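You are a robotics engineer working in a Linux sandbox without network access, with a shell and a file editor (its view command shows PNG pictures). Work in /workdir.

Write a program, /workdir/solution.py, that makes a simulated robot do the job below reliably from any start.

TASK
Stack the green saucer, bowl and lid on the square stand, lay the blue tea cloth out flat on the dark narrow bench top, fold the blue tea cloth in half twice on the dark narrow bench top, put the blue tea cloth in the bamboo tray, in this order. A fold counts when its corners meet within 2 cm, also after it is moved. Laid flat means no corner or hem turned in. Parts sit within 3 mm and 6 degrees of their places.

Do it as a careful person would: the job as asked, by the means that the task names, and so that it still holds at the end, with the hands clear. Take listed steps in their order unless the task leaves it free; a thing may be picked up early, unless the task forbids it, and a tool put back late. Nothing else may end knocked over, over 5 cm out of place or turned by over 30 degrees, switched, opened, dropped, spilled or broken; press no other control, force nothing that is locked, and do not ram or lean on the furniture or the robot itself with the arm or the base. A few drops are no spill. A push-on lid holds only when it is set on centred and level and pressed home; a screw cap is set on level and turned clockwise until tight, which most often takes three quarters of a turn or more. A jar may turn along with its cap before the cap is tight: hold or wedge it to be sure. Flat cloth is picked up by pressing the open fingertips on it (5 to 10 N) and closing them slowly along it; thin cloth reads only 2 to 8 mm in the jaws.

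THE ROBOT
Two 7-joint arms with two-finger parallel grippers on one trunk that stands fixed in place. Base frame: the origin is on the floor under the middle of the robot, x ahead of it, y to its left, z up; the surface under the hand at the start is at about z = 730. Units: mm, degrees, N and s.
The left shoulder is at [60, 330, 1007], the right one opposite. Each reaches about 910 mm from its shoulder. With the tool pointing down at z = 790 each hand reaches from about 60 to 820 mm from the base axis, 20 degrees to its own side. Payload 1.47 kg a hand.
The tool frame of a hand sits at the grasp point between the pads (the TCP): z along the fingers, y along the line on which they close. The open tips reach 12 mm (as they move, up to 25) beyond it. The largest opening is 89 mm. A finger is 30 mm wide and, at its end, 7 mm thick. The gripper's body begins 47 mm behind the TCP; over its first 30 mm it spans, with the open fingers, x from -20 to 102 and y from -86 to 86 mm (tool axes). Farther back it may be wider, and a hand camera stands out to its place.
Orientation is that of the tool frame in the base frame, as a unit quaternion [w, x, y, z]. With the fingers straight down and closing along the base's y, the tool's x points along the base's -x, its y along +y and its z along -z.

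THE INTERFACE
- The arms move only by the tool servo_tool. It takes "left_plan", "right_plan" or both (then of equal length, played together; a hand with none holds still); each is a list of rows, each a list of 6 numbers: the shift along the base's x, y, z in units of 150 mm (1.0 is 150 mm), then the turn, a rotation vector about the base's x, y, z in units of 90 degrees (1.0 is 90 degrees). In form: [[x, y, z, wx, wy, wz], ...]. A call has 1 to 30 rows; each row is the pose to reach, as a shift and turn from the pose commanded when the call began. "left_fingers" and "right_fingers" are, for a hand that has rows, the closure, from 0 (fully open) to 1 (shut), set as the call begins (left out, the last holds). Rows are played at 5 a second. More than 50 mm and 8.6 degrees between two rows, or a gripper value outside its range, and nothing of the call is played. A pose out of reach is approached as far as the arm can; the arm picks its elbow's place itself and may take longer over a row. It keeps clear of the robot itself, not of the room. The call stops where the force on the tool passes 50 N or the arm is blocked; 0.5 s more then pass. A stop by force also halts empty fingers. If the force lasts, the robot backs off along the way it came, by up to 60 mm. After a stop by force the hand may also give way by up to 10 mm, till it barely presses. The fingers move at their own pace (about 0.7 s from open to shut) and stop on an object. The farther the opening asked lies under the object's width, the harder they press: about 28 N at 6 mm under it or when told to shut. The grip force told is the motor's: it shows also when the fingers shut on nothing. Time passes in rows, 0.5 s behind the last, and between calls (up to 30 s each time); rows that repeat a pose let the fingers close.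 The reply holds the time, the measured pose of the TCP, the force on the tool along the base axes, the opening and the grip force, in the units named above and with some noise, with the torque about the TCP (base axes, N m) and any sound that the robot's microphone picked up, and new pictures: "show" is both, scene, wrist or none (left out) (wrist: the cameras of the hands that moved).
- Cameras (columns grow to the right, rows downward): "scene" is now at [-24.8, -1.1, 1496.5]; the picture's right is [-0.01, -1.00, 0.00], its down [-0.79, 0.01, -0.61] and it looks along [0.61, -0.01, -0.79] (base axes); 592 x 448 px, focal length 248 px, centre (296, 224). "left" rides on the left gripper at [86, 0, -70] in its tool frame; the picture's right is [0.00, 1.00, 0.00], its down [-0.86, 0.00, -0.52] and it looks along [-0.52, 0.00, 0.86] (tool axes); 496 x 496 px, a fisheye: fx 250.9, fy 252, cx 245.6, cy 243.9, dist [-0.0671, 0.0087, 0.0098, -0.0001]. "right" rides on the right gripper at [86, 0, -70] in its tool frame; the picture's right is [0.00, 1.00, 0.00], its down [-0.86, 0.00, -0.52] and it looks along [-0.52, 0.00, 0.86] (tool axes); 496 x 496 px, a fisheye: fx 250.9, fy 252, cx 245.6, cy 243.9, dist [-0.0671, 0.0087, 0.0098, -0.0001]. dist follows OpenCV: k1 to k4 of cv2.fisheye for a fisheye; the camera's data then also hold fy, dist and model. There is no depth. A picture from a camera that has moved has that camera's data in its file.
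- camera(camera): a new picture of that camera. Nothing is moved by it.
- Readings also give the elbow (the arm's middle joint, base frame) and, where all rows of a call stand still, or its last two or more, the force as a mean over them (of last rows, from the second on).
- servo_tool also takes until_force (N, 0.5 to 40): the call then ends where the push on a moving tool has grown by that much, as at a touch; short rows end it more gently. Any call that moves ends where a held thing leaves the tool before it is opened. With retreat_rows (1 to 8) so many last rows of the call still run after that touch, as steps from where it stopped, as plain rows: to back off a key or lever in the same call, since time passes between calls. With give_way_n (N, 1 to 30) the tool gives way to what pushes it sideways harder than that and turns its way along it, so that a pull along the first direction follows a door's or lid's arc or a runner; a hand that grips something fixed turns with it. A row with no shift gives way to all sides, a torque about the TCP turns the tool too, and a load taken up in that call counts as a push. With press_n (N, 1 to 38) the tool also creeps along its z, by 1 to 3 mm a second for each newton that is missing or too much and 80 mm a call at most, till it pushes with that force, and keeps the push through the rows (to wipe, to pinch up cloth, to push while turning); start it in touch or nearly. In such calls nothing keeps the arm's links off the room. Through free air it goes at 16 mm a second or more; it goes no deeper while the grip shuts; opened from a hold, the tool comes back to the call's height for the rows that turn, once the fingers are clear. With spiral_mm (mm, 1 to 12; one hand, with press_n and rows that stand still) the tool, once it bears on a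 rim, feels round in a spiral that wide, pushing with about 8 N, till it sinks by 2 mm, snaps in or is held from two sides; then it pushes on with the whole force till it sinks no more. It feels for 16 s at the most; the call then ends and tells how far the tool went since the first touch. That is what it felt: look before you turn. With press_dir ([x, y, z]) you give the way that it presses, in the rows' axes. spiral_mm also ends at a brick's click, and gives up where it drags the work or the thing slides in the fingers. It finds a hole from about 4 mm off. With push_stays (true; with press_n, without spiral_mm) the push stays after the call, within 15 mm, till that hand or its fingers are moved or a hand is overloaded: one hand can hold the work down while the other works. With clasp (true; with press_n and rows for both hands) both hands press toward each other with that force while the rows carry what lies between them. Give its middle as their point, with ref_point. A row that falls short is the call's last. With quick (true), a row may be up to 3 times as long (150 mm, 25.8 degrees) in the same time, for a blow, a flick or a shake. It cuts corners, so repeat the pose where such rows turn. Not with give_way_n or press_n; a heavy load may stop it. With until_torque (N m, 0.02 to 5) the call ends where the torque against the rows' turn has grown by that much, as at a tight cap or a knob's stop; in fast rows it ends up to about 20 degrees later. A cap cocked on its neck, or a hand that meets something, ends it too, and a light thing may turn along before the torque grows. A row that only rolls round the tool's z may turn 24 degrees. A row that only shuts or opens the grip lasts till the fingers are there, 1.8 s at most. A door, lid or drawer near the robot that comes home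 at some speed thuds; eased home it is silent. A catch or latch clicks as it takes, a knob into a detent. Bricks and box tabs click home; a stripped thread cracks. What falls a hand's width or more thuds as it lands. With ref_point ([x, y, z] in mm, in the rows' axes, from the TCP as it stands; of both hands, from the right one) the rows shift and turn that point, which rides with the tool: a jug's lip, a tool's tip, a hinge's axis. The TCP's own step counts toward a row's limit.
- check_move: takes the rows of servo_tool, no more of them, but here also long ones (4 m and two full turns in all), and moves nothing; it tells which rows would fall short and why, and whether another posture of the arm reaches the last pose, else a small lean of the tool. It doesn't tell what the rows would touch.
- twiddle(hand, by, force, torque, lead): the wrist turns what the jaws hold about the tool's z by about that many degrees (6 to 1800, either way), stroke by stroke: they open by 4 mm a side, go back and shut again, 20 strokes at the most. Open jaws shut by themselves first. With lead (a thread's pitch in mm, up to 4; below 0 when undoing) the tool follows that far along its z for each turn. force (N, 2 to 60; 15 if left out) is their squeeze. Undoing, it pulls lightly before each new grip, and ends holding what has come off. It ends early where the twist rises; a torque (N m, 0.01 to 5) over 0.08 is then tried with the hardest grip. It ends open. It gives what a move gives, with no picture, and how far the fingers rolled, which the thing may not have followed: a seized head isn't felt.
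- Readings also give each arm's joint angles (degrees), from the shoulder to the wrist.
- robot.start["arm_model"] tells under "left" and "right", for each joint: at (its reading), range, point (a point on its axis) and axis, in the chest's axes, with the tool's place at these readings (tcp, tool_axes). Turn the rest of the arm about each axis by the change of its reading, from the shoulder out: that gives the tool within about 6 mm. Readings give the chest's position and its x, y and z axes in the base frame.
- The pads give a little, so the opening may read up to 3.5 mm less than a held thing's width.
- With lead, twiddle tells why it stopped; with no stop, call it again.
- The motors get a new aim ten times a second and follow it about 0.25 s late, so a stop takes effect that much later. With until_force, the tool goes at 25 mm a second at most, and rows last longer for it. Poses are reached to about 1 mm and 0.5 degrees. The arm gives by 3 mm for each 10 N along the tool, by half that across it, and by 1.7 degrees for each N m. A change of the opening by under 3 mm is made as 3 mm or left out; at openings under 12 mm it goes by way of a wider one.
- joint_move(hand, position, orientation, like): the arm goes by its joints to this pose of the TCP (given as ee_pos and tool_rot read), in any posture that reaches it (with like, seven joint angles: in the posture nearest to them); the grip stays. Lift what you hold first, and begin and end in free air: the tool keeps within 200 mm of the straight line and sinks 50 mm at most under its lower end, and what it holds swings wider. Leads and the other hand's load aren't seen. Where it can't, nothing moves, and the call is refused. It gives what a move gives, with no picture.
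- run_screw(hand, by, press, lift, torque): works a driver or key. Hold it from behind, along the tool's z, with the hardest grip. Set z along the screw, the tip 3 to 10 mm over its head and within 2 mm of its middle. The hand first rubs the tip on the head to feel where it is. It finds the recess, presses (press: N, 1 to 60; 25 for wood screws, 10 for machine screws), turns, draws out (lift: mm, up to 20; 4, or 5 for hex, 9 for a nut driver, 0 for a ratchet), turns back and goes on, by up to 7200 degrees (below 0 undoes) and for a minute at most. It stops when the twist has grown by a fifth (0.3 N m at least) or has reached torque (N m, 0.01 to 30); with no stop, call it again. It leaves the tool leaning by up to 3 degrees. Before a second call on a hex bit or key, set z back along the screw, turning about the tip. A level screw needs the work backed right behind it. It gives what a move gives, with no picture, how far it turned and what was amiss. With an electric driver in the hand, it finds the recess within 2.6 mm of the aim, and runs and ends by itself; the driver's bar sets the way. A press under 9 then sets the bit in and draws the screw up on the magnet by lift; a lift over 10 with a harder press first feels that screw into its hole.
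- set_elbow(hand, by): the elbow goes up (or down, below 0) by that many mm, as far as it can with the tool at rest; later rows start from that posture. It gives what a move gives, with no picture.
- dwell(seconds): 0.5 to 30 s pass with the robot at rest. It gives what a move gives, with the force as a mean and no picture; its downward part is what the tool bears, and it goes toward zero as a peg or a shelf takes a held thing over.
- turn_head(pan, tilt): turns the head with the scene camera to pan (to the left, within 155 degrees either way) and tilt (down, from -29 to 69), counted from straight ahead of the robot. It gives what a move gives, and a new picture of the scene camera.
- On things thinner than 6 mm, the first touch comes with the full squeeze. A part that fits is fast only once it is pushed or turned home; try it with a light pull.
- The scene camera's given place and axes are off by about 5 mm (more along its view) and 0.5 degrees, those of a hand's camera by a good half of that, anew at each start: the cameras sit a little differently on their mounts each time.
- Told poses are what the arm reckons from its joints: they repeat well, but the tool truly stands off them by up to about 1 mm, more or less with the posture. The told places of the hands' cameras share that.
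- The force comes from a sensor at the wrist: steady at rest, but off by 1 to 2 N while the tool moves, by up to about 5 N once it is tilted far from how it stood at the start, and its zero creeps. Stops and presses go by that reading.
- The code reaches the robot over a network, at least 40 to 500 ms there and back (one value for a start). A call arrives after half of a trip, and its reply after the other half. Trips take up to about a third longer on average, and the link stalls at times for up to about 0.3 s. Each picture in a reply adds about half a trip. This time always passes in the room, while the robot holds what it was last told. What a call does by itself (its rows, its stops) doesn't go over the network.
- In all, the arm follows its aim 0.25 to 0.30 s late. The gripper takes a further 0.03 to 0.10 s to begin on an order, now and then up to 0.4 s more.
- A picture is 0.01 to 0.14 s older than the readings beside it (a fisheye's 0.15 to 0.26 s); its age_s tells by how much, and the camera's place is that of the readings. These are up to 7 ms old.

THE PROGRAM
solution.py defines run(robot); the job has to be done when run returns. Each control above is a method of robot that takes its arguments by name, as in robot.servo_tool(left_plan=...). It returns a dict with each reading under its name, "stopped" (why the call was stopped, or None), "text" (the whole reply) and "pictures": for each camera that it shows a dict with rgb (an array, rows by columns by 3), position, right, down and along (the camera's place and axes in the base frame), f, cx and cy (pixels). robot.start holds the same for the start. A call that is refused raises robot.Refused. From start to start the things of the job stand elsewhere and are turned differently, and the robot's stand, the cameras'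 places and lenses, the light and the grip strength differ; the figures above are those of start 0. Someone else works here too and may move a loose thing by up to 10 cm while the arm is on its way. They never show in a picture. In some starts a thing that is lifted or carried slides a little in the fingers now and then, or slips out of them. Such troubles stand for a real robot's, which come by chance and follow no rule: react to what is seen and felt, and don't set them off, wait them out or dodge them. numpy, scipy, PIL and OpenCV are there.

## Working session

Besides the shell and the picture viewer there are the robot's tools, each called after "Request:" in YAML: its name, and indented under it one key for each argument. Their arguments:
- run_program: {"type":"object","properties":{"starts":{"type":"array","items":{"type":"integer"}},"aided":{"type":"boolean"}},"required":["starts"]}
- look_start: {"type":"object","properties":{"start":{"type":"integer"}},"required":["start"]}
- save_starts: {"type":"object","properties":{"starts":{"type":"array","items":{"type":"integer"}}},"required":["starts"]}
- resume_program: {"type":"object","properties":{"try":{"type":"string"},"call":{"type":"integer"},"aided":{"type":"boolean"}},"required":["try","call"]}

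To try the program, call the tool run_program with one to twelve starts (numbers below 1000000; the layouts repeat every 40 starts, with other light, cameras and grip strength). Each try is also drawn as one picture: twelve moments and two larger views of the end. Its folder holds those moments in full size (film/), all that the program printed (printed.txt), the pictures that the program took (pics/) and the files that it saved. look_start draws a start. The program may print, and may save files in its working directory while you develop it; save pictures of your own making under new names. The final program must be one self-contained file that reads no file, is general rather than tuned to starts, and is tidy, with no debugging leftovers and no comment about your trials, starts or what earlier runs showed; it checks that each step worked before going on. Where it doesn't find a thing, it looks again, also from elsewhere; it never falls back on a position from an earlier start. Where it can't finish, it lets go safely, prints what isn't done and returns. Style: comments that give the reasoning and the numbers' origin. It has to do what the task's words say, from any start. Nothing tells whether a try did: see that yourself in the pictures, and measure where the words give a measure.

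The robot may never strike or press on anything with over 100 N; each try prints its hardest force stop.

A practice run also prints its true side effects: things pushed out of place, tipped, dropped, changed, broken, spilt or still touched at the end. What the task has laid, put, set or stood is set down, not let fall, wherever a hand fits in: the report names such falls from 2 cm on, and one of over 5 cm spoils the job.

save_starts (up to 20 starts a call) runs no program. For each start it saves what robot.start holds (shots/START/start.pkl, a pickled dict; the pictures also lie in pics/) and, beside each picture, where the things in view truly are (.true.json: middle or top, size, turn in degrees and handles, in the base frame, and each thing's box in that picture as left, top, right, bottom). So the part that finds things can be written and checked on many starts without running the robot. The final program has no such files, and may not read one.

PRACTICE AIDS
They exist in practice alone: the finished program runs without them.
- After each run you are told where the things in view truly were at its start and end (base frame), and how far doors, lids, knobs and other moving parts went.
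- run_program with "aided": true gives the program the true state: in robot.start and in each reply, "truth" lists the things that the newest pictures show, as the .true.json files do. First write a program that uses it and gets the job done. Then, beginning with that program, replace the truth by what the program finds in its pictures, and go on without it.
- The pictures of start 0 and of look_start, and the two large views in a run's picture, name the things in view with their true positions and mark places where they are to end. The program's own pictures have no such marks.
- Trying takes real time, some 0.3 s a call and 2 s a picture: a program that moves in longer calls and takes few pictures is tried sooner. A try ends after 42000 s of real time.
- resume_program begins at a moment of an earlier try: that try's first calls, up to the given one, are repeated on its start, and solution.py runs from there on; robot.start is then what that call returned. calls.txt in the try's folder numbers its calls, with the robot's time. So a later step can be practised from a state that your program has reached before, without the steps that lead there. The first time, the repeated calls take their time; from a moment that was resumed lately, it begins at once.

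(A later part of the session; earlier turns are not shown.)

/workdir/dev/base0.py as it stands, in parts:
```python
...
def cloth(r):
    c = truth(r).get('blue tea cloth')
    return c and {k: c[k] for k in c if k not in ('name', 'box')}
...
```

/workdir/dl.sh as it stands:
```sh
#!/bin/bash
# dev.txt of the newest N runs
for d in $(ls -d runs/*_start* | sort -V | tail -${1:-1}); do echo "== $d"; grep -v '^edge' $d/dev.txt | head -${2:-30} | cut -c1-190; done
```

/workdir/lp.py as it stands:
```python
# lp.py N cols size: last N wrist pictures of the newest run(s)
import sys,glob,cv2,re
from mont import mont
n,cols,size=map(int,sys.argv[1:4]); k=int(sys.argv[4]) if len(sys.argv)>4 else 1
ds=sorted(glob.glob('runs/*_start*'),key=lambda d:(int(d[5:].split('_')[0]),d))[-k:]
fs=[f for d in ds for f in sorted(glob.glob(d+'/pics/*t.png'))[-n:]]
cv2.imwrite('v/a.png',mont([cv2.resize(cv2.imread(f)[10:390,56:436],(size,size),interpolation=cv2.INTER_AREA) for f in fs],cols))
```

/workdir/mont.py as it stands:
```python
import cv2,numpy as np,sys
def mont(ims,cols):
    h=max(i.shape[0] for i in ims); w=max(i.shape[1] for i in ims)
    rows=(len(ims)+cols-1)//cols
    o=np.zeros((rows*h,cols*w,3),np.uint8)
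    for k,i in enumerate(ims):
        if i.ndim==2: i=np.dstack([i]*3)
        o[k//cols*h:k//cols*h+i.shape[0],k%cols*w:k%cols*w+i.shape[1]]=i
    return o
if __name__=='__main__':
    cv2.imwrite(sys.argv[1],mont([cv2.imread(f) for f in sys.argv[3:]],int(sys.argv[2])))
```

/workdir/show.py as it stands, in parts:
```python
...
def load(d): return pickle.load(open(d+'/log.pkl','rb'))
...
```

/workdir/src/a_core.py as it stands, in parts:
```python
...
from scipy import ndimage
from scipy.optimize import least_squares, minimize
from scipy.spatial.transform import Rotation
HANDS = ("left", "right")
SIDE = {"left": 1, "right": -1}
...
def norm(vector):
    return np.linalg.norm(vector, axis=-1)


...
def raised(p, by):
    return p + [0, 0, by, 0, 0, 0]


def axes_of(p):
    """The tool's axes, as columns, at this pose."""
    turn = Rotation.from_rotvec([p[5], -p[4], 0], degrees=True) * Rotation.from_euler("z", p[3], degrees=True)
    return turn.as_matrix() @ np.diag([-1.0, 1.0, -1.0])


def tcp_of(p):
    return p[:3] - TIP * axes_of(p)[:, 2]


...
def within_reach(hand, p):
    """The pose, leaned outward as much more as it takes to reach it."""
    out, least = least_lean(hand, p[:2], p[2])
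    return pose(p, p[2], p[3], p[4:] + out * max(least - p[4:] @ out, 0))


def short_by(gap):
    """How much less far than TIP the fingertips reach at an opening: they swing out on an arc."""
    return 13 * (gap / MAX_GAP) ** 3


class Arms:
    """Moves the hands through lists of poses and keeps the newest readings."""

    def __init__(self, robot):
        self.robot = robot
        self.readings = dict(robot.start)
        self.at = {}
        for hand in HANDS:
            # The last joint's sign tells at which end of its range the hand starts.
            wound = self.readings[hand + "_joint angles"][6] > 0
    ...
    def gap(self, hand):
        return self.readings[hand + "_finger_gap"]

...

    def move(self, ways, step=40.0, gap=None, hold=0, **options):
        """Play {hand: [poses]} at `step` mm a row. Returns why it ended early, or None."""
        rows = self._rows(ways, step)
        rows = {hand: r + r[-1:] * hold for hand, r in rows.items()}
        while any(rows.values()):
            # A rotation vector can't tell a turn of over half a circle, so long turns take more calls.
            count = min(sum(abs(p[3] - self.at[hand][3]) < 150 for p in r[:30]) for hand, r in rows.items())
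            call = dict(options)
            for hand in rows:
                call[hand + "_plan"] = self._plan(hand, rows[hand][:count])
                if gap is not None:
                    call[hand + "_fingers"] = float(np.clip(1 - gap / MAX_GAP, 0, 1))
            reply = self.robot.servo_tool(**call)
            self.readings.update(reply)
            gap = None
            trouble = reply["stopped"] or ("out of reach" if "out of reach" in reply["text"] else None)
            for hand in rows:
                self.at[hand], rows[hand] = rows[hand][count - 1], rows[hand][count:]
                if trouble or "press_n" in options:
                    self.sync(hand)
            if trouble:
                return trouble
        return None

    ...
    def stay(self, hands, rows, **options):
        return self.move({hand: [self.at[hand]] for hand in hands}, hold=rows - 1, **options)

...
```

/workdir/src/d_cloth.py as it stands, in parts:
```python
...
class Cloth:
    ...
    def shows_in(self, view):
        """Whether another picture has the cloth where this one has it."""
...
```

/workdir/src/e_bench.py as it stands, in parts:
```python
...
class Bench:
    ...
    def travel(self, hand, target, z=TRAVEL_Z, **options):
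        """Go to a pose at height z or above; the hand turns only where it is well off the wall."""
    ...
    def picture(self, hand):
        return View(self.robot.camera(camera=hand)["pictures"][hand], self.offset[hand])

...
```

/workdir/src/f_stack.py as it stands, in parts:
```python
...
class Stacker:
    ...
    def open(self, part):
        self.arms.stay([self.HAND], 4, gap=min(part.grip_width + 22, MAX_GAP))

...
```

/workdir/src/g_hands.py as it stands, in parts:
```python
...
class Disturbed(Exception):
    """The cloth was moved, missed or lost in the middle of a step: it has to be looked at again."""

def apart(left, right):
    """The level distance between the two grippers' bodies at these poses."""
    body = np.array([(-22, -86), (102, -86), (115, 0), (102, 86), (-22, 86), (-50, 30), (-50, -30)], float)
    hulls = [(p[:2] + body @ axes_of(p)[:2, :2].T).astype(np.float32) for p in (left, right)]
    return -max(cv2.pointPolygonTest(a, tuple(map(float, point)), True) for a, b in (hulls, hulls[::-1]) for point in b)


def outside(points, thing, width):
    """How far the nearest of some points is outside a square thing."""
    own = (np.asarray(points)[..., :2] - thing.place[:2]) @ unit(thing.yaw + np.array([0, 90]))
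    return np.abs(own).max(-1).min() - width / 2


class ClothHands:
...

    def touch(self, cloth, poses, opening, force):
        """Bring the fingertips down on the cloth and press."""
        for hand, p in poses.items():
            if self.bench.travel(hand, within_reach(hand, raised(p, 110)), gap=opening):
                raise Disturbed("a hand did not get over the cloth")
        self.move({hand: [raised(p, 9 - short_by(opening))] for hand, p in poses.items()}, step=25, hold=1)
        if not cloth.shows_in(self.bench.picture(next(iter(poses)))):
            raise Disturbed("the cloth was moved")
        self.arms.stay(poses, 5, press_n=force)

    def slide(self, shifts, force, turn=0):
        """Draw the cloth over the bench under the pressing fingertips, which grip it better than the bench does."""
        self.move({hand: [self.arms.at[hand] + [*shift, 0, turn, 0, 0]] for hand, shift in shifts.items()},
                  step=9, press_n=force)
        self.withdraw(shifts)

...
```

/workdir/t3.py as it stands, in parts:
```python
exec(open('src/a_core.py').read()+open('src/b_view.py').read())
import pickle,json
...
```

Request:
resume_program:
  try: "043_start5"
  call: 97
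  aided: true

```text
start 5: the program ran to its end; ended at 304 s after 41 calls; force stops 0; side effects: none; picture: runs/058_start5/film.png
truly, at the start (base frame, mm): square brewing stand middle [564.0, 241.0, 737.0], turned 133.0 degrees; green saucer middle [523.0, 412.0, 739.0], turned -14.0 degrees; brewing bowl middle [396.0, 398.0, 753.0], turned -38.0 degrees; brewing bowl lid middle [372.0, 276.0, 743.0], turned -160.0 degrees; blue tea cloth middle [547.0, -3.0, 748.0], its own corners [[526.0, -46.0, 733.0], [513.0, 74.0, 731.0], [614.0, 91.0, 731.0], [568.0, -135.0, 731.0]], 35% lying open; dark narrow bench top top [524.0, -265.0, 730.0], turned -90.0 degrees; cloth tray top [500.0, -255.0, 735.0], turned -90.0 degrees; bamboo tray middle [500.0, -255.0, 739.0], turned -90.0 degrees
truly, at the end (base frame, mm): square brewing stand middle [624.0, 280.0, 737.0], turned 133.0 degrees; green saucer middle [523.0, 412.0, 739.0], turned -14.0 degrees; brewing bowl middle [396.0, 398.0, 753.0], turned -38.0 degrees; brewing bowl lid middle [372.0, 276.0, 743.0], turned -160.0 degrees; blue tea cloth middle [500.0, -9.0, 734.0], its own corners [[571.0, 57.0, 731.0], [558.0, 56.0, 731.0], [561.0, 55.0, 731.0], [561.0, 61.0, 732.0]], 26% lying open; dark narrow bench top top [524.0, -265.0, 730.0], turned -90.0 degrees; cloth tray top [500.0, -255.0, 735.0], turned -90.0 degrees; bamboo tray middle [500.0, -255.0, 739.0], turned -90.0 degrees; lotus bud middle [427.0, 712.0, 796.0], turned -90.0 degrees; small pink petal middle [288.0, 697.0, 769.0], turned 0.0 degrees; small pink petal middle [358.0, 731.0, 769.0], turned 0.0 degrees; petal rack middle [353.0, 765.0, 740.0], turned -90.0 degrees; small pink petal middle [288.0,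 765.0, 769.0], turned 0.0 degrees; brass incense cup middle [503.0, 770.0, 739.0], turned -90.0 degrees; small pink petal middle [358.0, 799.0, 769.0], turned 0.0 degrees
```

```bash
cd /workdir; ./dl.sh; python3 lp.py 6 3 300
```

```text
== runs/058_start5
 #100 see     gap 26.9 26.9 | 350,-140,6 352,134,3 353,137,1 350,-140,3 top6 op0.53 PAIRS 3 4 | d 144 142 w 283 282 dent 4.5
 #108 see     gap 26.9 70.1 | 282,48,2 555,60,3 558,60,1 282,47,1 top6 op0.51 PAIRS 1 4 | d 258 266 w 143 142 dent 3.6
   over 15.6 yaw 3.2
 #116 see     gap 26.9 70.1 | 286,53,4 558,56,3 562,55,1 286,53,2 top6 op0.50 PAIRS 2 5 | d 261 266 w 143 142 dent 3.5
   over 14.2 yaw 1.1
 #120 under11 gap 26.9 70.1 | 286,53,4 558,56,3 562,55,1 286,53,2 top6 op0.50 PAIRS 2 5 
 #122 up      gap 26.9 70.4 | 288,53,8 558,56,3 562,55,1 288,53,7 top18 op0.49 PAIRS 1 5 
 #128 shut    gap 26.9 2.6 | 293,53,15 558,56,3 561,55,1 289,50,8 top22 op0.48 PAIRS 4 9 
 #130 top     gap 26.9 1.9 | 420,56,124 558,56,3 561,55,1 412,56,123 top129 op0.30 PAIRS 4 8 
 #132 over    gap 26.9 1.9 | 567,52,19 558,56,3 561,55,1 558,56,19 top34 op0.25 SPREAD 19.2 
 #138 see     gap 26.9 40.0 | 571,57,1 558,56,1 561,55,1 561,61,2 top19 op0.26 SPREAD 13.0 | d 146 142 w 148 142 dent 4.5
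```

View /workdir/v/a.png

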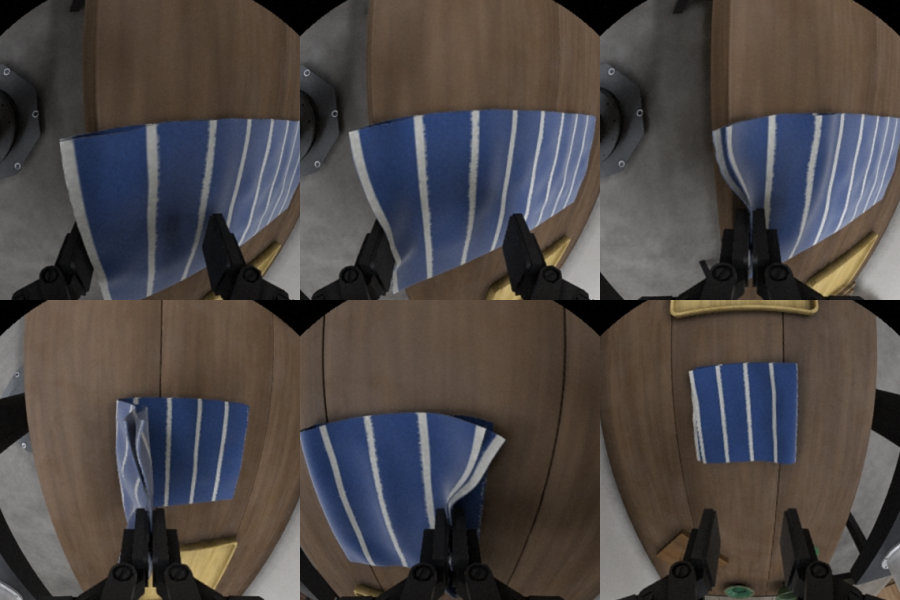

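```bash
cd /workdir; cat dev/f2.py; cat dev/c2.py; python3 - <<'P'
import json,glob,numpy as np
for s in range(40):
    T={}
    for f in glob.glob(f'shots/{s}/pics/*.true.json'):
        t=json.load(open(f))
        for x in (t if isinstance(t,list) else t['things']): T[x['name']]=x
    e=T['dark narrow bench top']['top'][0]-214
    st=T['square brewing stand']; tr=T['bamboo tray']; c=np.array(T['blue tea cloth']['own_corners'])
    h=60*(abs(np.cos(np.radians(st['yaw'])))+abs(np.sin(np.radians(st['yaw']))))
    print(s,int(e),'tray',int(tr['centre'][1]),'stand',int(st['centre'][0]-e),int(st['centre'][1]),'lane',int(st['centre'][1]-h-tr['centre'][1]-95),'c2',(c[2,:2]-[e,0]).astype(int).tolist(),'c3',(c[3,:2]-[e,0]).astype(int).tolist(),int(np.linalg.norm(c[2]-c[3])),sep=' ',end=' | ' if s%2==0 else '\n')
P
```

```text
def run(robot):
    robot,B=quick_survey(robot)
    try:
        H=ClothHands(B); F=Folder(H); A=B.arms
        cloth=H.see('left')
        near_right, far_right, far_left, near_left = cloth.corners
        d=unit(bearing(near_left-far_right))
        poses={'left':pose(near_left-35*d,BENCH_Z,90),'right':pose(far_right+35*d,BENCH_Z,-270)}
        H.touch(cloth,poses,0,4); dev_state('touch')
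        for k in range(3):
            H.move({h:[A.at[h]+[*(SIDE[h]*3*d),0,0,0,0]] for h in HANDS},step=1.5,press_n=4,hold=1)
            dev_state('pull',str(A.readings['left_contact_force'])+str(A.readings['right_contact_force']))
        H.withdraw(HANDS); dev_state('off')
        cloth=H.see('left')
        F.fold_once(cloth)
        H.see('left',733)
    except (Failed,Disturbed) as e: print('FAILED',e)
    finally: save_log()
def run(robot):
    t0=_time.time()
    robot=Spy(robot)
    try:
        B=Bench(robot); TAG[0]='survey'; B.survey()
        dprint('offset',B.offset,'wall',B.wall-TRUE['dark narrow bench top']['top'][0]-214,'t',round(robot.state['clock']))
        S=Stacker(B)
        for part,n in zip(PARTS,('green saucer','brewing bowl','brewing bowl lid')):
            TAG[0]=part.name; S.stack(part)
            t=TRUE[n]; dprint(part.name,'TRUE off',np.subtract(t['centre'],TRUE['square brewing stand']['centre'])[:2],t['tilt'],t['foot_top_z'],'t',round(robot.state['clock']))
        B.park('left')
        TAG[0]='heap'
        B.look('right',(B.wall-200,B.tray.place[1]+250),940,-270)
        c=np.array(TRUE['blue tea cloth']['centre'][:2])
        B.look('right',c,900,-270); B.look('right',c,900,-90)
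    except Failed as e: print('FAILED',e)
    finally:
        save_log(); print(robot.n,'calls',len(LOG),'pics',round(_time.time()-t0))
0 410 tray -255 stand 275 291 lane 375 c2 [345, 147] c3 [289, -77] 230 | 1 210 tray -255 stand 272 231 lane 307 c2 [273, 100] c3 [214, -120] 227
2 410 tray -205 stand 262 284 lane 313 c2 [423, 89] c3 [344, -59] 167 | 3 210 tray -255 stand 290 213 lane 309 c2 [355, 133] c3 [326, -85] 219
4 310 tray -255 stand 266 270 lane 364 c2 [341, 80] c3 [235, -110] 217 | 5 310 tray -255 stand 254 241 lane 316 c2 [304, 91] c3 [258, -135] 230
6 410 tray -255 stand 211 270 lane 355 c2 [226, 106] c3 [269, -36] 154 | 7 310 tray -255 stand 251 273 lane 361 c2 [297, 71] c3 [309, -70] 147
8 310 tray -255 stand 167 238 lane 318 c2 [229, 30] c3 [249, -119] 158 | 9 410 tray -255 stand 268 211 lane 305 c2 [336, 94] c3 [283, -123] 223
10 310 tray -255 stand 297 270 lane 351 c2 [264, 94] c3 [251, -113] 207 | 11 410 tray -255 stand 313 255 lane 345 c2 [374, 66] c3 [335, -142] 211
12 410 tray -255 stand 218 218 lane 306 c2 [288, -14] c3 [245, -121] 118 | 13 410 tray -155 stand 222 311 lane 301 c2 [396, 178] c3 [338, -8] 194
14 210 tray -255 stand 240 235 lane 318 c2 [359, 110] c3 [287, -110] 231 | 15 410 tray -255 stand 258 264 lane 344 c2 [264, 167] c3 [271, -59] 226
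16 310 tray -205 stand 299 273 lane 319 c2 [336, 116] c3 [281, -78] 201 | 17 310 tray -255 stand 262 254 lane 331 c2 [263, 97] c3 [288, -124] 222
18 410 tray -205 stand 307 272 lane 306 c2 [346, 125] c3 [257, -68] 212 | 19 360 tray -205 stand 167 270 lane 299 c2 [361, 119] c3 [245, -67] 219
20 360 tray -255 stand 259 231 lane 309 c2 [235, 132] c3 [232, -97] 229 | 21 310 tray -255 stand 258 308 lane 388 c2 [356, 95] c3 [335, -113] 209
22 310 tray -205 stand 286 267 lane 317 c2 [317, 146] c3 [262, -47] 200 | 23 310 tray -205 stand 261 311 lane 342 c2 [317, 149] c3 [259, -74] 230
24 310 tray -155 stand 242 317 lane 312 c2 [342, 202] c3 [294, -17] 224 | 25 360 tray -205 stand 283 291 lane 326 c2 [287, 158] c3 [244, -65] 227
26 310 tray -255 stand 217 237 lane 317 c2 [340, 90] c3 [350, -137] 227 | 27 510 tray -255 stand 216 199 lane 280 c2 [371, 114] c3 [284, -67] 200
28 310 tray -255 stand 299 201 lane 299 c2 [202, 139] c3 [237, -81] 222 | 29 410 tray -255 stand 226 235 lane 316 c2 [276, 121] c3 [248, -94] 216
30 410 tray -205 stand 265 307 lane 355 c2 [318, 217] c3 [341, -11] 229 | 31 410 tray -255 stand 211 244 lane 319 c2 [309, 118] c3 [287, -96] 215
32 460 tray -155 stand 88 199 lane 199 c2 [363, 196] c3 [308, -34] 236 | 33 410 tray -255 stand 174 232 lane 316 c2 [356, 95] c3 [345, -132] 227
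34 310 tray -255 stand 219 230 lane 324 c2 [316, 98] c3 [199, -108] 237 | 35 260 tray -205 stand 105 161 lane 192 c2 [364, 138] c3 [350, -95] 233
36 310 tray -255 stand 214 213 lane 305 c2 [347, 112] c3 [298, -117] 234 | 37 360 tray -255 stand 278 240 lane 323 c2 [372, 96] c3 [290, -104] 216
38 410 tray -255 stand 316 221 lane 307 c2 [296, 109] c3 [335, -90] 203 | 39 410 tray -155 stand 285 348 lane 341 c2 [226, 212] c3 [304, 0] 225
```

```bash
cd /workdir; cat src/f_stack.py
```

```text
# ---------------------------------------------------------------- stacking

class Stacker:
    """Stacks the parts with the left hand, on whose side they stand."""

    HAND = "left"
    CENTRED = 2.4       # of the 3 mm allowed; the rest is left for the measurement's error
    LEVEL = 4.0         # of the 6 degrees allowed
    PAST = 68.0         # with the TCP so far past the stand's middle, the camera sees it beside the held part

    def __init__(self, bench):
        self.bench = bench
        self.arms = bench.arms
        self.stacked = []
        self.in_hand = None     # the held part's foot in the tool frame
        self.grip = None        # the pose at which it was gripped

    def holds(self, part):
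        return abs(self.arms.gap(self.HAND) - part.grip_width) < 4.5

    @staticmethod
    def gripping(part, place, yaw, lean):
        """The pose at which the hand holds a part whose foot is at `place`."""
        p = pose(place, place[2] + part.grip_height, yaw, lean)
        p[:3] += TIP * axes_of(p)[:, 2]
        return p

    def carrying(self, foot, yaw):
        """The pose that brings the held part's foot to this place. Only want of reach tilts it."""
        turn = yaw - self.grip[3]
        lean = self.grip[4:] @ [unit(turn), unit(turn + 90)]
        p = within_reach(self.HAND, pose(foot, foot[2], yaw, lean))
        p[:3] += foot - (tcp_of(p) + axes_of(p) @ self.in_hand)
        return p

    def pick_up(self, part):
        """Grip the part where it is seen from just above. Returns whether it is held."""
        bench, arms, hand = self.bench, self.arms, self.HAND
        place, opening = bench.parts[part], min(part.grip_width + 22, MAX_GAP)
        # The part stays level only if the hand keeps its lean, so lean enough for both ends of the way.
        lean = max((lean_to_reach(hand, p[:2], 790) for p in (place, bench.stand.place)), key=norm)
        # A lean about the line of the jaws keeps them at one height.
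        liked = bearing(lean) + 15 if norm(lean) > 2 else 90
        yaw = bench.best_yaw(hand, lambda yaw: [self.gripping(part, place, yaw, lean)], liked, gap=opening, ignore=part)
        bench.travel(hand, raised(self.gripping(part, place, yaw, lean), 75), gap=opening)
        view = bench.picture(hand)
        seen, support = view.fit(part.outline, place, 12)
        if support < 0.6:
            seen, _, support = view.fit_tilted(part.outline, place)
        dev_pick(part, seen, support)  # DEV
        if support < 0.5:
            return False
        bench.parts[part] = seen
        self.grip = self.gripping(part, seen, yaw, lean)
        self.in_hand = (seen - tcp_of(self.grip)) @ axes_of(self.grip)
        arms.go(hand, raised(self.grip, 38))
        if not arms.go(hand, self.grip, step=10, until_force=8):
            # It may have been moved while the hand came down.
            now, _, support = bench.picture(hand).fit_tilted(part.outline, seen)
            if support > 0.4 and norm((now - seen)[:2]) < 8:
                # 6 mm under its width is the full grip; shut further, empty fingers would grow down into the bench.
                arms.stay([hand], 4, gap=max(part.grip_width - 9, 12))
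                if self.holds(part):
                    return True
        self.let_go(part)
        return False

    def open(self, part):
        self.arms.stay([self.HAND], 4, gap=min(part.grip_width + 22, MAX_GAP))

    def let_go(self, part):
        self.open(part)
        self.arms.go(self.HAND, within_reach(self.HAND, raised(self.arms.at[self.HAND], 60)))

    def clearance(self, part, start, end):
        """The lowest height of the held part's foot that clears all that stands along a way."""
        way = np.linspace(start[:2], end[:2], 30)
        things = [(self.bench.stand.place, STAND_WIDTH / np.sqrt(2), STAND_HEIGHT)] + [
            (place, other.radius, other.height) for other, place in self.bench.parts.items() if other is not part]
        return 12 + max([BENCH_Z] + [place[2] + height for place, radius, height in things
                                     if norm(way - place[:2]).min() < radius + part.radius + 30])

    def carry(self, part, xy, liked):
        """Bring the held part over a place, as low as each leg of the way allows: if it slips, it falls little."""
        bench, hand = self.bench, self.HAND
        start = self.arms.at[hand][:2]
        z = self.clearance(part, xy, xy)
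        yaw = bench.best_yaw(hand, lambda yaw: [self.carrying(np.append(xy, z), yaw)], liked,
                             gap=part.grip_width, ignore=part)
        way = np.linspace(start, xy, 20)
        last_low = [p for p in way[1:] if self.clearance(part, start, p) < z - 20][-1:]
        for p in last_low:
            target = self.carrying(np.append(p, self.clearance(part, start, p)), self.arms.at[hand][3])
            if bench.room(hand, target, part.grip_width, part) > 10:
                bench.travel(hand, target, z=target[2], step=25)
        if self.holds(part):
            z = self.clearance(part, self.arms.at[hand], xy)
            target = self.carrying(np.append(xy, z), yaw)
            bench.travel(hand, target, z=target[2], step=25)
        return z, yaw

    def lower(self, part, foot, yaw):
        """Lower the held part until it touches. Returns how far above `foot` that was."""
        self.arms.go(self.HAND, self.carrying(foot + [0, 0, 11], yaw), step=20, hold=1)
        self.arms.go(self.HAND, self.carrying(foot - [0, 0, 8], yaw), step=1.2, until_force=3)
        self.bench.parts[part] = foot
        return self.arms.at[self.HAND][2] - self.carrying(foot, yaw)[2]

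    def sees_stand(self, view):
        """Whether the stand is about where it was; notes its exact place."""
        stand = self.bench.stand
        place, support = view.fit(square(STAND_WIDTH, stand.yaw, STAND_HEIGHT), stand.place, 9)
        if support > 0.25 and not self.stacked:
            # The bare recess is a sharper mark than the sides.
            place = max((place, support), view.fit(stand_outline(stand.yaw), place, 2), key=lambda fit: fit[1])[0]
        dev_stand(place, support)  # DEV
        if support > 0.25:
            self.follow_stand(Square(place, stand.yaw))
        return support > 0.25

    def follow_stand(self, stand):
        for part in self.stacked:
            self.bench.parts[part] = self.bench.parts[part] + stand.place - self.bench.stand.place
        self.bench.stand = stand

    def under(self):
        """The places on which the next part has to be centred: the stand and the part below."""
        return [self.bench.stand.place] + [self.bench.parts[part] for part in self.stacked[-1:]]

    def set_down(self, part, spare_place):
        """Put the held part on its seat. Returns whether it sank into it."""
        bench, arms, hand = self.bench, self.arms, self.HAND
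        for _ in range(3):
            z, yaw = self.carry(part, bench.stand.place[:2] + self.PAST * unit(90), 90)
            if not self.holds(part):
                return False
            view = bench.picture(hand)
            if self.sees_stand(view):
                break
            self.follow_stand(bench.search(hand, "stand", lambda view: find_stand(view, bench.wall), bench.stand.place))
        else:
            raise Failed("the stand could not be made out from close by")

        # The part may have slid in the fingers. Measured in one picture with its seat, the camera's errors cancel.
        now = arms.measured(hand)
        foot, tilt, support = view.fit_tilted(part.outline, tcp_of(now) + axes_of(now) @ self.in_hand)
        dev_hand(part, foot, tilt, support, yaw, (foot - tcp_of(now)) @ axes_of(now) - self.in_hand)  # DEV
        if support > 0.45:
            self.in_hand = (foot - tcp_of(now)) @ axes_of(now) + [part.lip, 0, 0]
            if tilt > self.LEVEL + 1:
                # The grip keeps a tilt; on the bare bench the part rights itself.
                self.lower(part, spare_place, self.carry(part, spare_place[:2], yaw)[1])
                return False

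        seat = np.append(np.mean(self.under(), axis=0)[:2], BENCH_Z + part.seat)
        arms.go(hand, self.carrying(np.append(seat[:2], z), yaw), step=20)
        if not self.holds(part):
            return False
        high = self.lower(part, seat, yaw)
        dprint('   down %.1f' % high)  # DEV
        if high < 3:
            return True
        # It bears on the rim of its 5 mm deep recess, which has 1.5 mm of play: circle lightly till it drops in.
        radii = np.concatenate([np.linspace(1, 3, 12), np.linspace(3, 0, 6)])
        arms.go(hand, *[arms.at[hand] + [*(r * unit(60 * i)), 0, 0, 0, 0] for i, r in enumerate(radii)], press_n=2.5)
        self.open(part)
        bench.parts[part], tilt, support = bench.picture(hand).fit_tilted(part.outline, seat)
        dprint('   tilt %.1f %.2f' % (tilt, support))  # DEV
        return support > 0.4 and tilt < self.LEVEL

    def centred(self, part):
        """Whether the part sits in the middle, seen from straight above where heights don't distort."""
        bench = self.bench
        view = bench.look(self.HAND, bench.stand.place, 850, 90, ahead=0)
        if not self.sees_stand(view):
            return False
        place, support = view.fit(part.outline, bench.stand.place + [0, 0, part.seat], 8)
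        dprint('   check', np.round(place - bench.stand.place, 1), round(support, 2))  # DEV
        bench.parts[part] = place
        return support > 0.5 and all(norm((place - other)[:2]) < self.CENTRED for other in self.under())

    def stack(self, part):
        bench, spare_place = self.bench, None
        for _ in range(8):
            if self.pick_up(part):
                if spare_place is None:
                    spare_place = np.append(bench.parts[part][:2], BENCH_Z)
                seated = self.set_down(part, spare_place)
                self.let_go(part)
                if seated and self.centred(part):
                    self.stacked.append(part)
                    return
            bench.parts[part] = bench.search_part(part)
        raise Failed(f"the {part.name} could not be centred on the stand")
```

```bash
cd /workdir; python3 - <<'P'
import pickle,numpy as np,glob
np.set_printoptions(precision=0,suppress=True,linewidth=200)
s=pickle.load(open('shots/5/start.pkl','rb'))
for h in ('left',):
    m=s['arm_model'][h]
    print({k:v for k,v in m.items() if k!='joints'})
    for j in m['joints']: print(j)
L=pickle.load(open('runs/041_start4/log.pkl','rb'))+pickle.load(open('runs/043_start5/log.pkl','rb'))+pickle.load(open('runs/058_start5/log.pkl','rb'))
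for l in L[8::5]:
    st=l['state']; print([np.array(st[h+k]) for h in('left','right') for k in('_ee_pos','_elbow')])
P
```

```text
{'at': [83.25, -38.73, -47.83, 122.35, -27.71, 86.41, -135.56], 'range': [[-175.0, 175.0], [-116.0, 118.0], [-175.0, 175.0], [-3.0, 181.0], [-175.0, 175.0], [-95.0, 178.0], [-175.0, 175.0]], 'point': [[60.0, 330.0, 0.0], [60.0, 330.0, 0.0], [38.5, 512.0, 228.6], [80.3, 489.3, 250.6], [352.8, 272.9, 297.7], [352.8, 272.9, 297.7], [407.2, 219.7, 200.7]], 'axis': [[0.0, 0.0, -1.0], [0.9931, 0.1175, 0.0], [0.0735, -0.6213, -0.7801], [0.5987, 0.6531, -0.4637], [-0.7131, 0.6983, 0.0626], [0.6997, 0.7145, 0.0005], [-0.0004, -0.0003, 1.0]], 'slides': [False, False, False, False, False, False, False], 'tcp': [407.2, 219.8, 50.9], 'tool_axes': [[-1.0, -0.0007, -0.0004], [-0.0007, 1.0, 0.0003], [0.0004, 0.0003, -1.0]]}Traceback (most recent call last):
  File "<stdin>", line 7, in <module>
KeyError: 'joints'
```

```bash
cd /workdir; python3 - <<'P'
import pickle,numpy as np,glob
np.set_printoptions(precision=0,suppress=True,linewidth=200)
L=pickle.load(open('runs/041_start4/log.pkl','rb'))+pickle.load(open('runs/043_start5/log.pkl','rb'))+pickle.load(open('runs/058_start5/log.pkl','rb'))
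for l in L[8::5]:
    st=l['state']; print(*[np.array(st[h+k]) for h in('left','right') for k in('_ee_pos','_elbow')])
P
```

```text
[515. 412. 965.] [ 104.  347. 1301.] [ 360. -360. 1005.] [ -36. -518. 1217.]
[478.  53. 966.] [ 118.  269. 1292.] [ 500. -400.  965.] [  94. -322. 1303.]
[489.  55. 963.] [ 121.  255. 1289.] [ 437. -400.  965.] [  42. -274. 1299.]
[488.  54. 964.] [ 121.  255. 1289.] [ 434. -400.  965.] [  38. -268. 1297.]
[488.  54. 964.] [ 121.  254. 1288.] [ 443. -400.  964.] [  47. -271. 1298.]
[488.  51. 964.] [ 121.  259. 1289.] [ 454. -399.  964.] [  59. -263. 1297.]
[466.  27. 964.] [  91.  216. 1280.] [ 499. -401.  962.] [  87. -355. 1302.]
[416. 400. 965.] [  16.  545. 1208.] [424.  20. 962.] [ 110. -253. 1290.]
[416. 400. 965.] [  16.  545. 1208.] [298. -14. 758.] [  94. -230. 1285.]
```

```bash
cd /workdir; cp -r src src_old1; python3 - <<'P'
s=open('src/a_core.py').read()
s=s.replace("from scipy.optimize import least_squares, minimize","from scipy.optimize import minimize")
s=s.replace('''class Arms:
''','''def balls(hand, p, gap):
    """Middles and radii of balls that enclose a hand and its forearm. The elbow stays above the shoulder."""
    own = np.array([(0, -gap / 2, 5, 25), (0, gap / 2, 5, 25), (0, -20 - gap / 3, -45, 35), (0, 20 + gap / 3, -45, 35),
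                    (45, 0, -75, 40), (85, 0, -80, 38), (0, 0, -100, 50), (0, 0, -150, 50), (0, 0, -200, 50), (0, 0, -247, 50)])
    middles = tcp_of(p) + own[:, :3] @ axes_of(p).T
    forearm = np.linspace(middles[-1], (100, 270 * SIDE[hand], 1290), 8)[1:5]
    return np.vstack([middles, forearm]), np.append(own[:, 3], [60] * len(forearm))


def apart(poses, gaps):
    """The distance between the two arms at these poses and openings."""
    (left, left_radii), (right, right_radii) = (balls(hand, poses[hand], gaps[hand]) for hand in HANDS)
    return (norm(left[:, None] - right) - left_radii[:, None] - right_radii).min()


class Arms:
''')
s=s.replace('''    def move(self, ways, step''','''    def _would_meet(self, rows):
        """Whether the rows bring the arms too near. The robot's own check lets a hand run into the other arm."""
        gaps = {hand: self.gap(hand) for hand in HANDS}
        least = min(15, apart(self.at, gaps) - 3)
        return any(apart({**self.at, **dict(zip(rows, poses))}, gaps) < least for poses in zip(*rows.values()))

    def move(self, ways, step''')
s=s.replace('''        rows = {hand: r + r[-1:] * hold for hand, r in rows.items()}
''','''        if self._would_meet(rows):
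            return "the arms would meet"
        rows = {hand: r + r[-1:] * hold for hand, r in rows.items()}
''')
open('src/a_core.py','w').write(s)

s=open('src/g_hands.py').read()
a=s.index("def apart("); b=s.index("def outside")
s=s[:a]+'''class Spoilt(Exception):
    """A fold has gone wrong: the cloth has to be laid flat again."""


'''+s[b:]
a=s.index("    def touch("); b=s.index("    def slide")
s=s[:a]+'''    def touch(self, cloth, poses, opening, force):
        """Bring the fingertips down on the cloth and press. Two hands turn well apart, and then close in."""
        over = {hand: within_reach(hand, raised(p, 110)) for hand, p in poses.items()}
        wide = max(150 - norm((poses["left"] - poses["right"])[:2]) / 2, 0) if len(poses) == 2 else 0
        for hand, p in over.items():
            if self.bench.travel(hand, within_reach(hand, p + [0, SIDE[hand] * wide, 0, 0, 0, 0]), gap=opening):
                raise Disturbed("a hand did not get over the cloth")
        self.move({hand: [over[hand], raised(p, 9 - short_by(opening))] for hand, p in poses.items()}, step=25, hold=1)
        if not cloth.shows_in(self.bench.picture(next(iter(poses)))):
            raise Disturbed("the cloth was moved")
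        self.arms.stay(poses, 5, press_n=force)

'''+s[b:]
open('src/g_hands.py','w').write(s)
P
grep -n "apart" src/*.py
```

```text
src/a_core.py:112:def apart(poses, gaps):
src/a_core.py:177:        least = min(15, apart(self.at, gaps) - 3)
src/a_core.py:178:        return any(apart({**self.at, **dict(zip(rows, poses))}, gaps) < least for poses in zip(*rows.values()))
src/g_hands.py:80:        """Bring the fingertips down on the cloth and press. Two hands turn well apart, and then close in."""
src/h_spread.py:62:        return min(((-a[0] - b[0] - min(apart(a[1], b[1]), 0), dict(zip(HANDS, (a[1], b[1]))), dict(zip(HANDS, (a[2], b[2]))))
```

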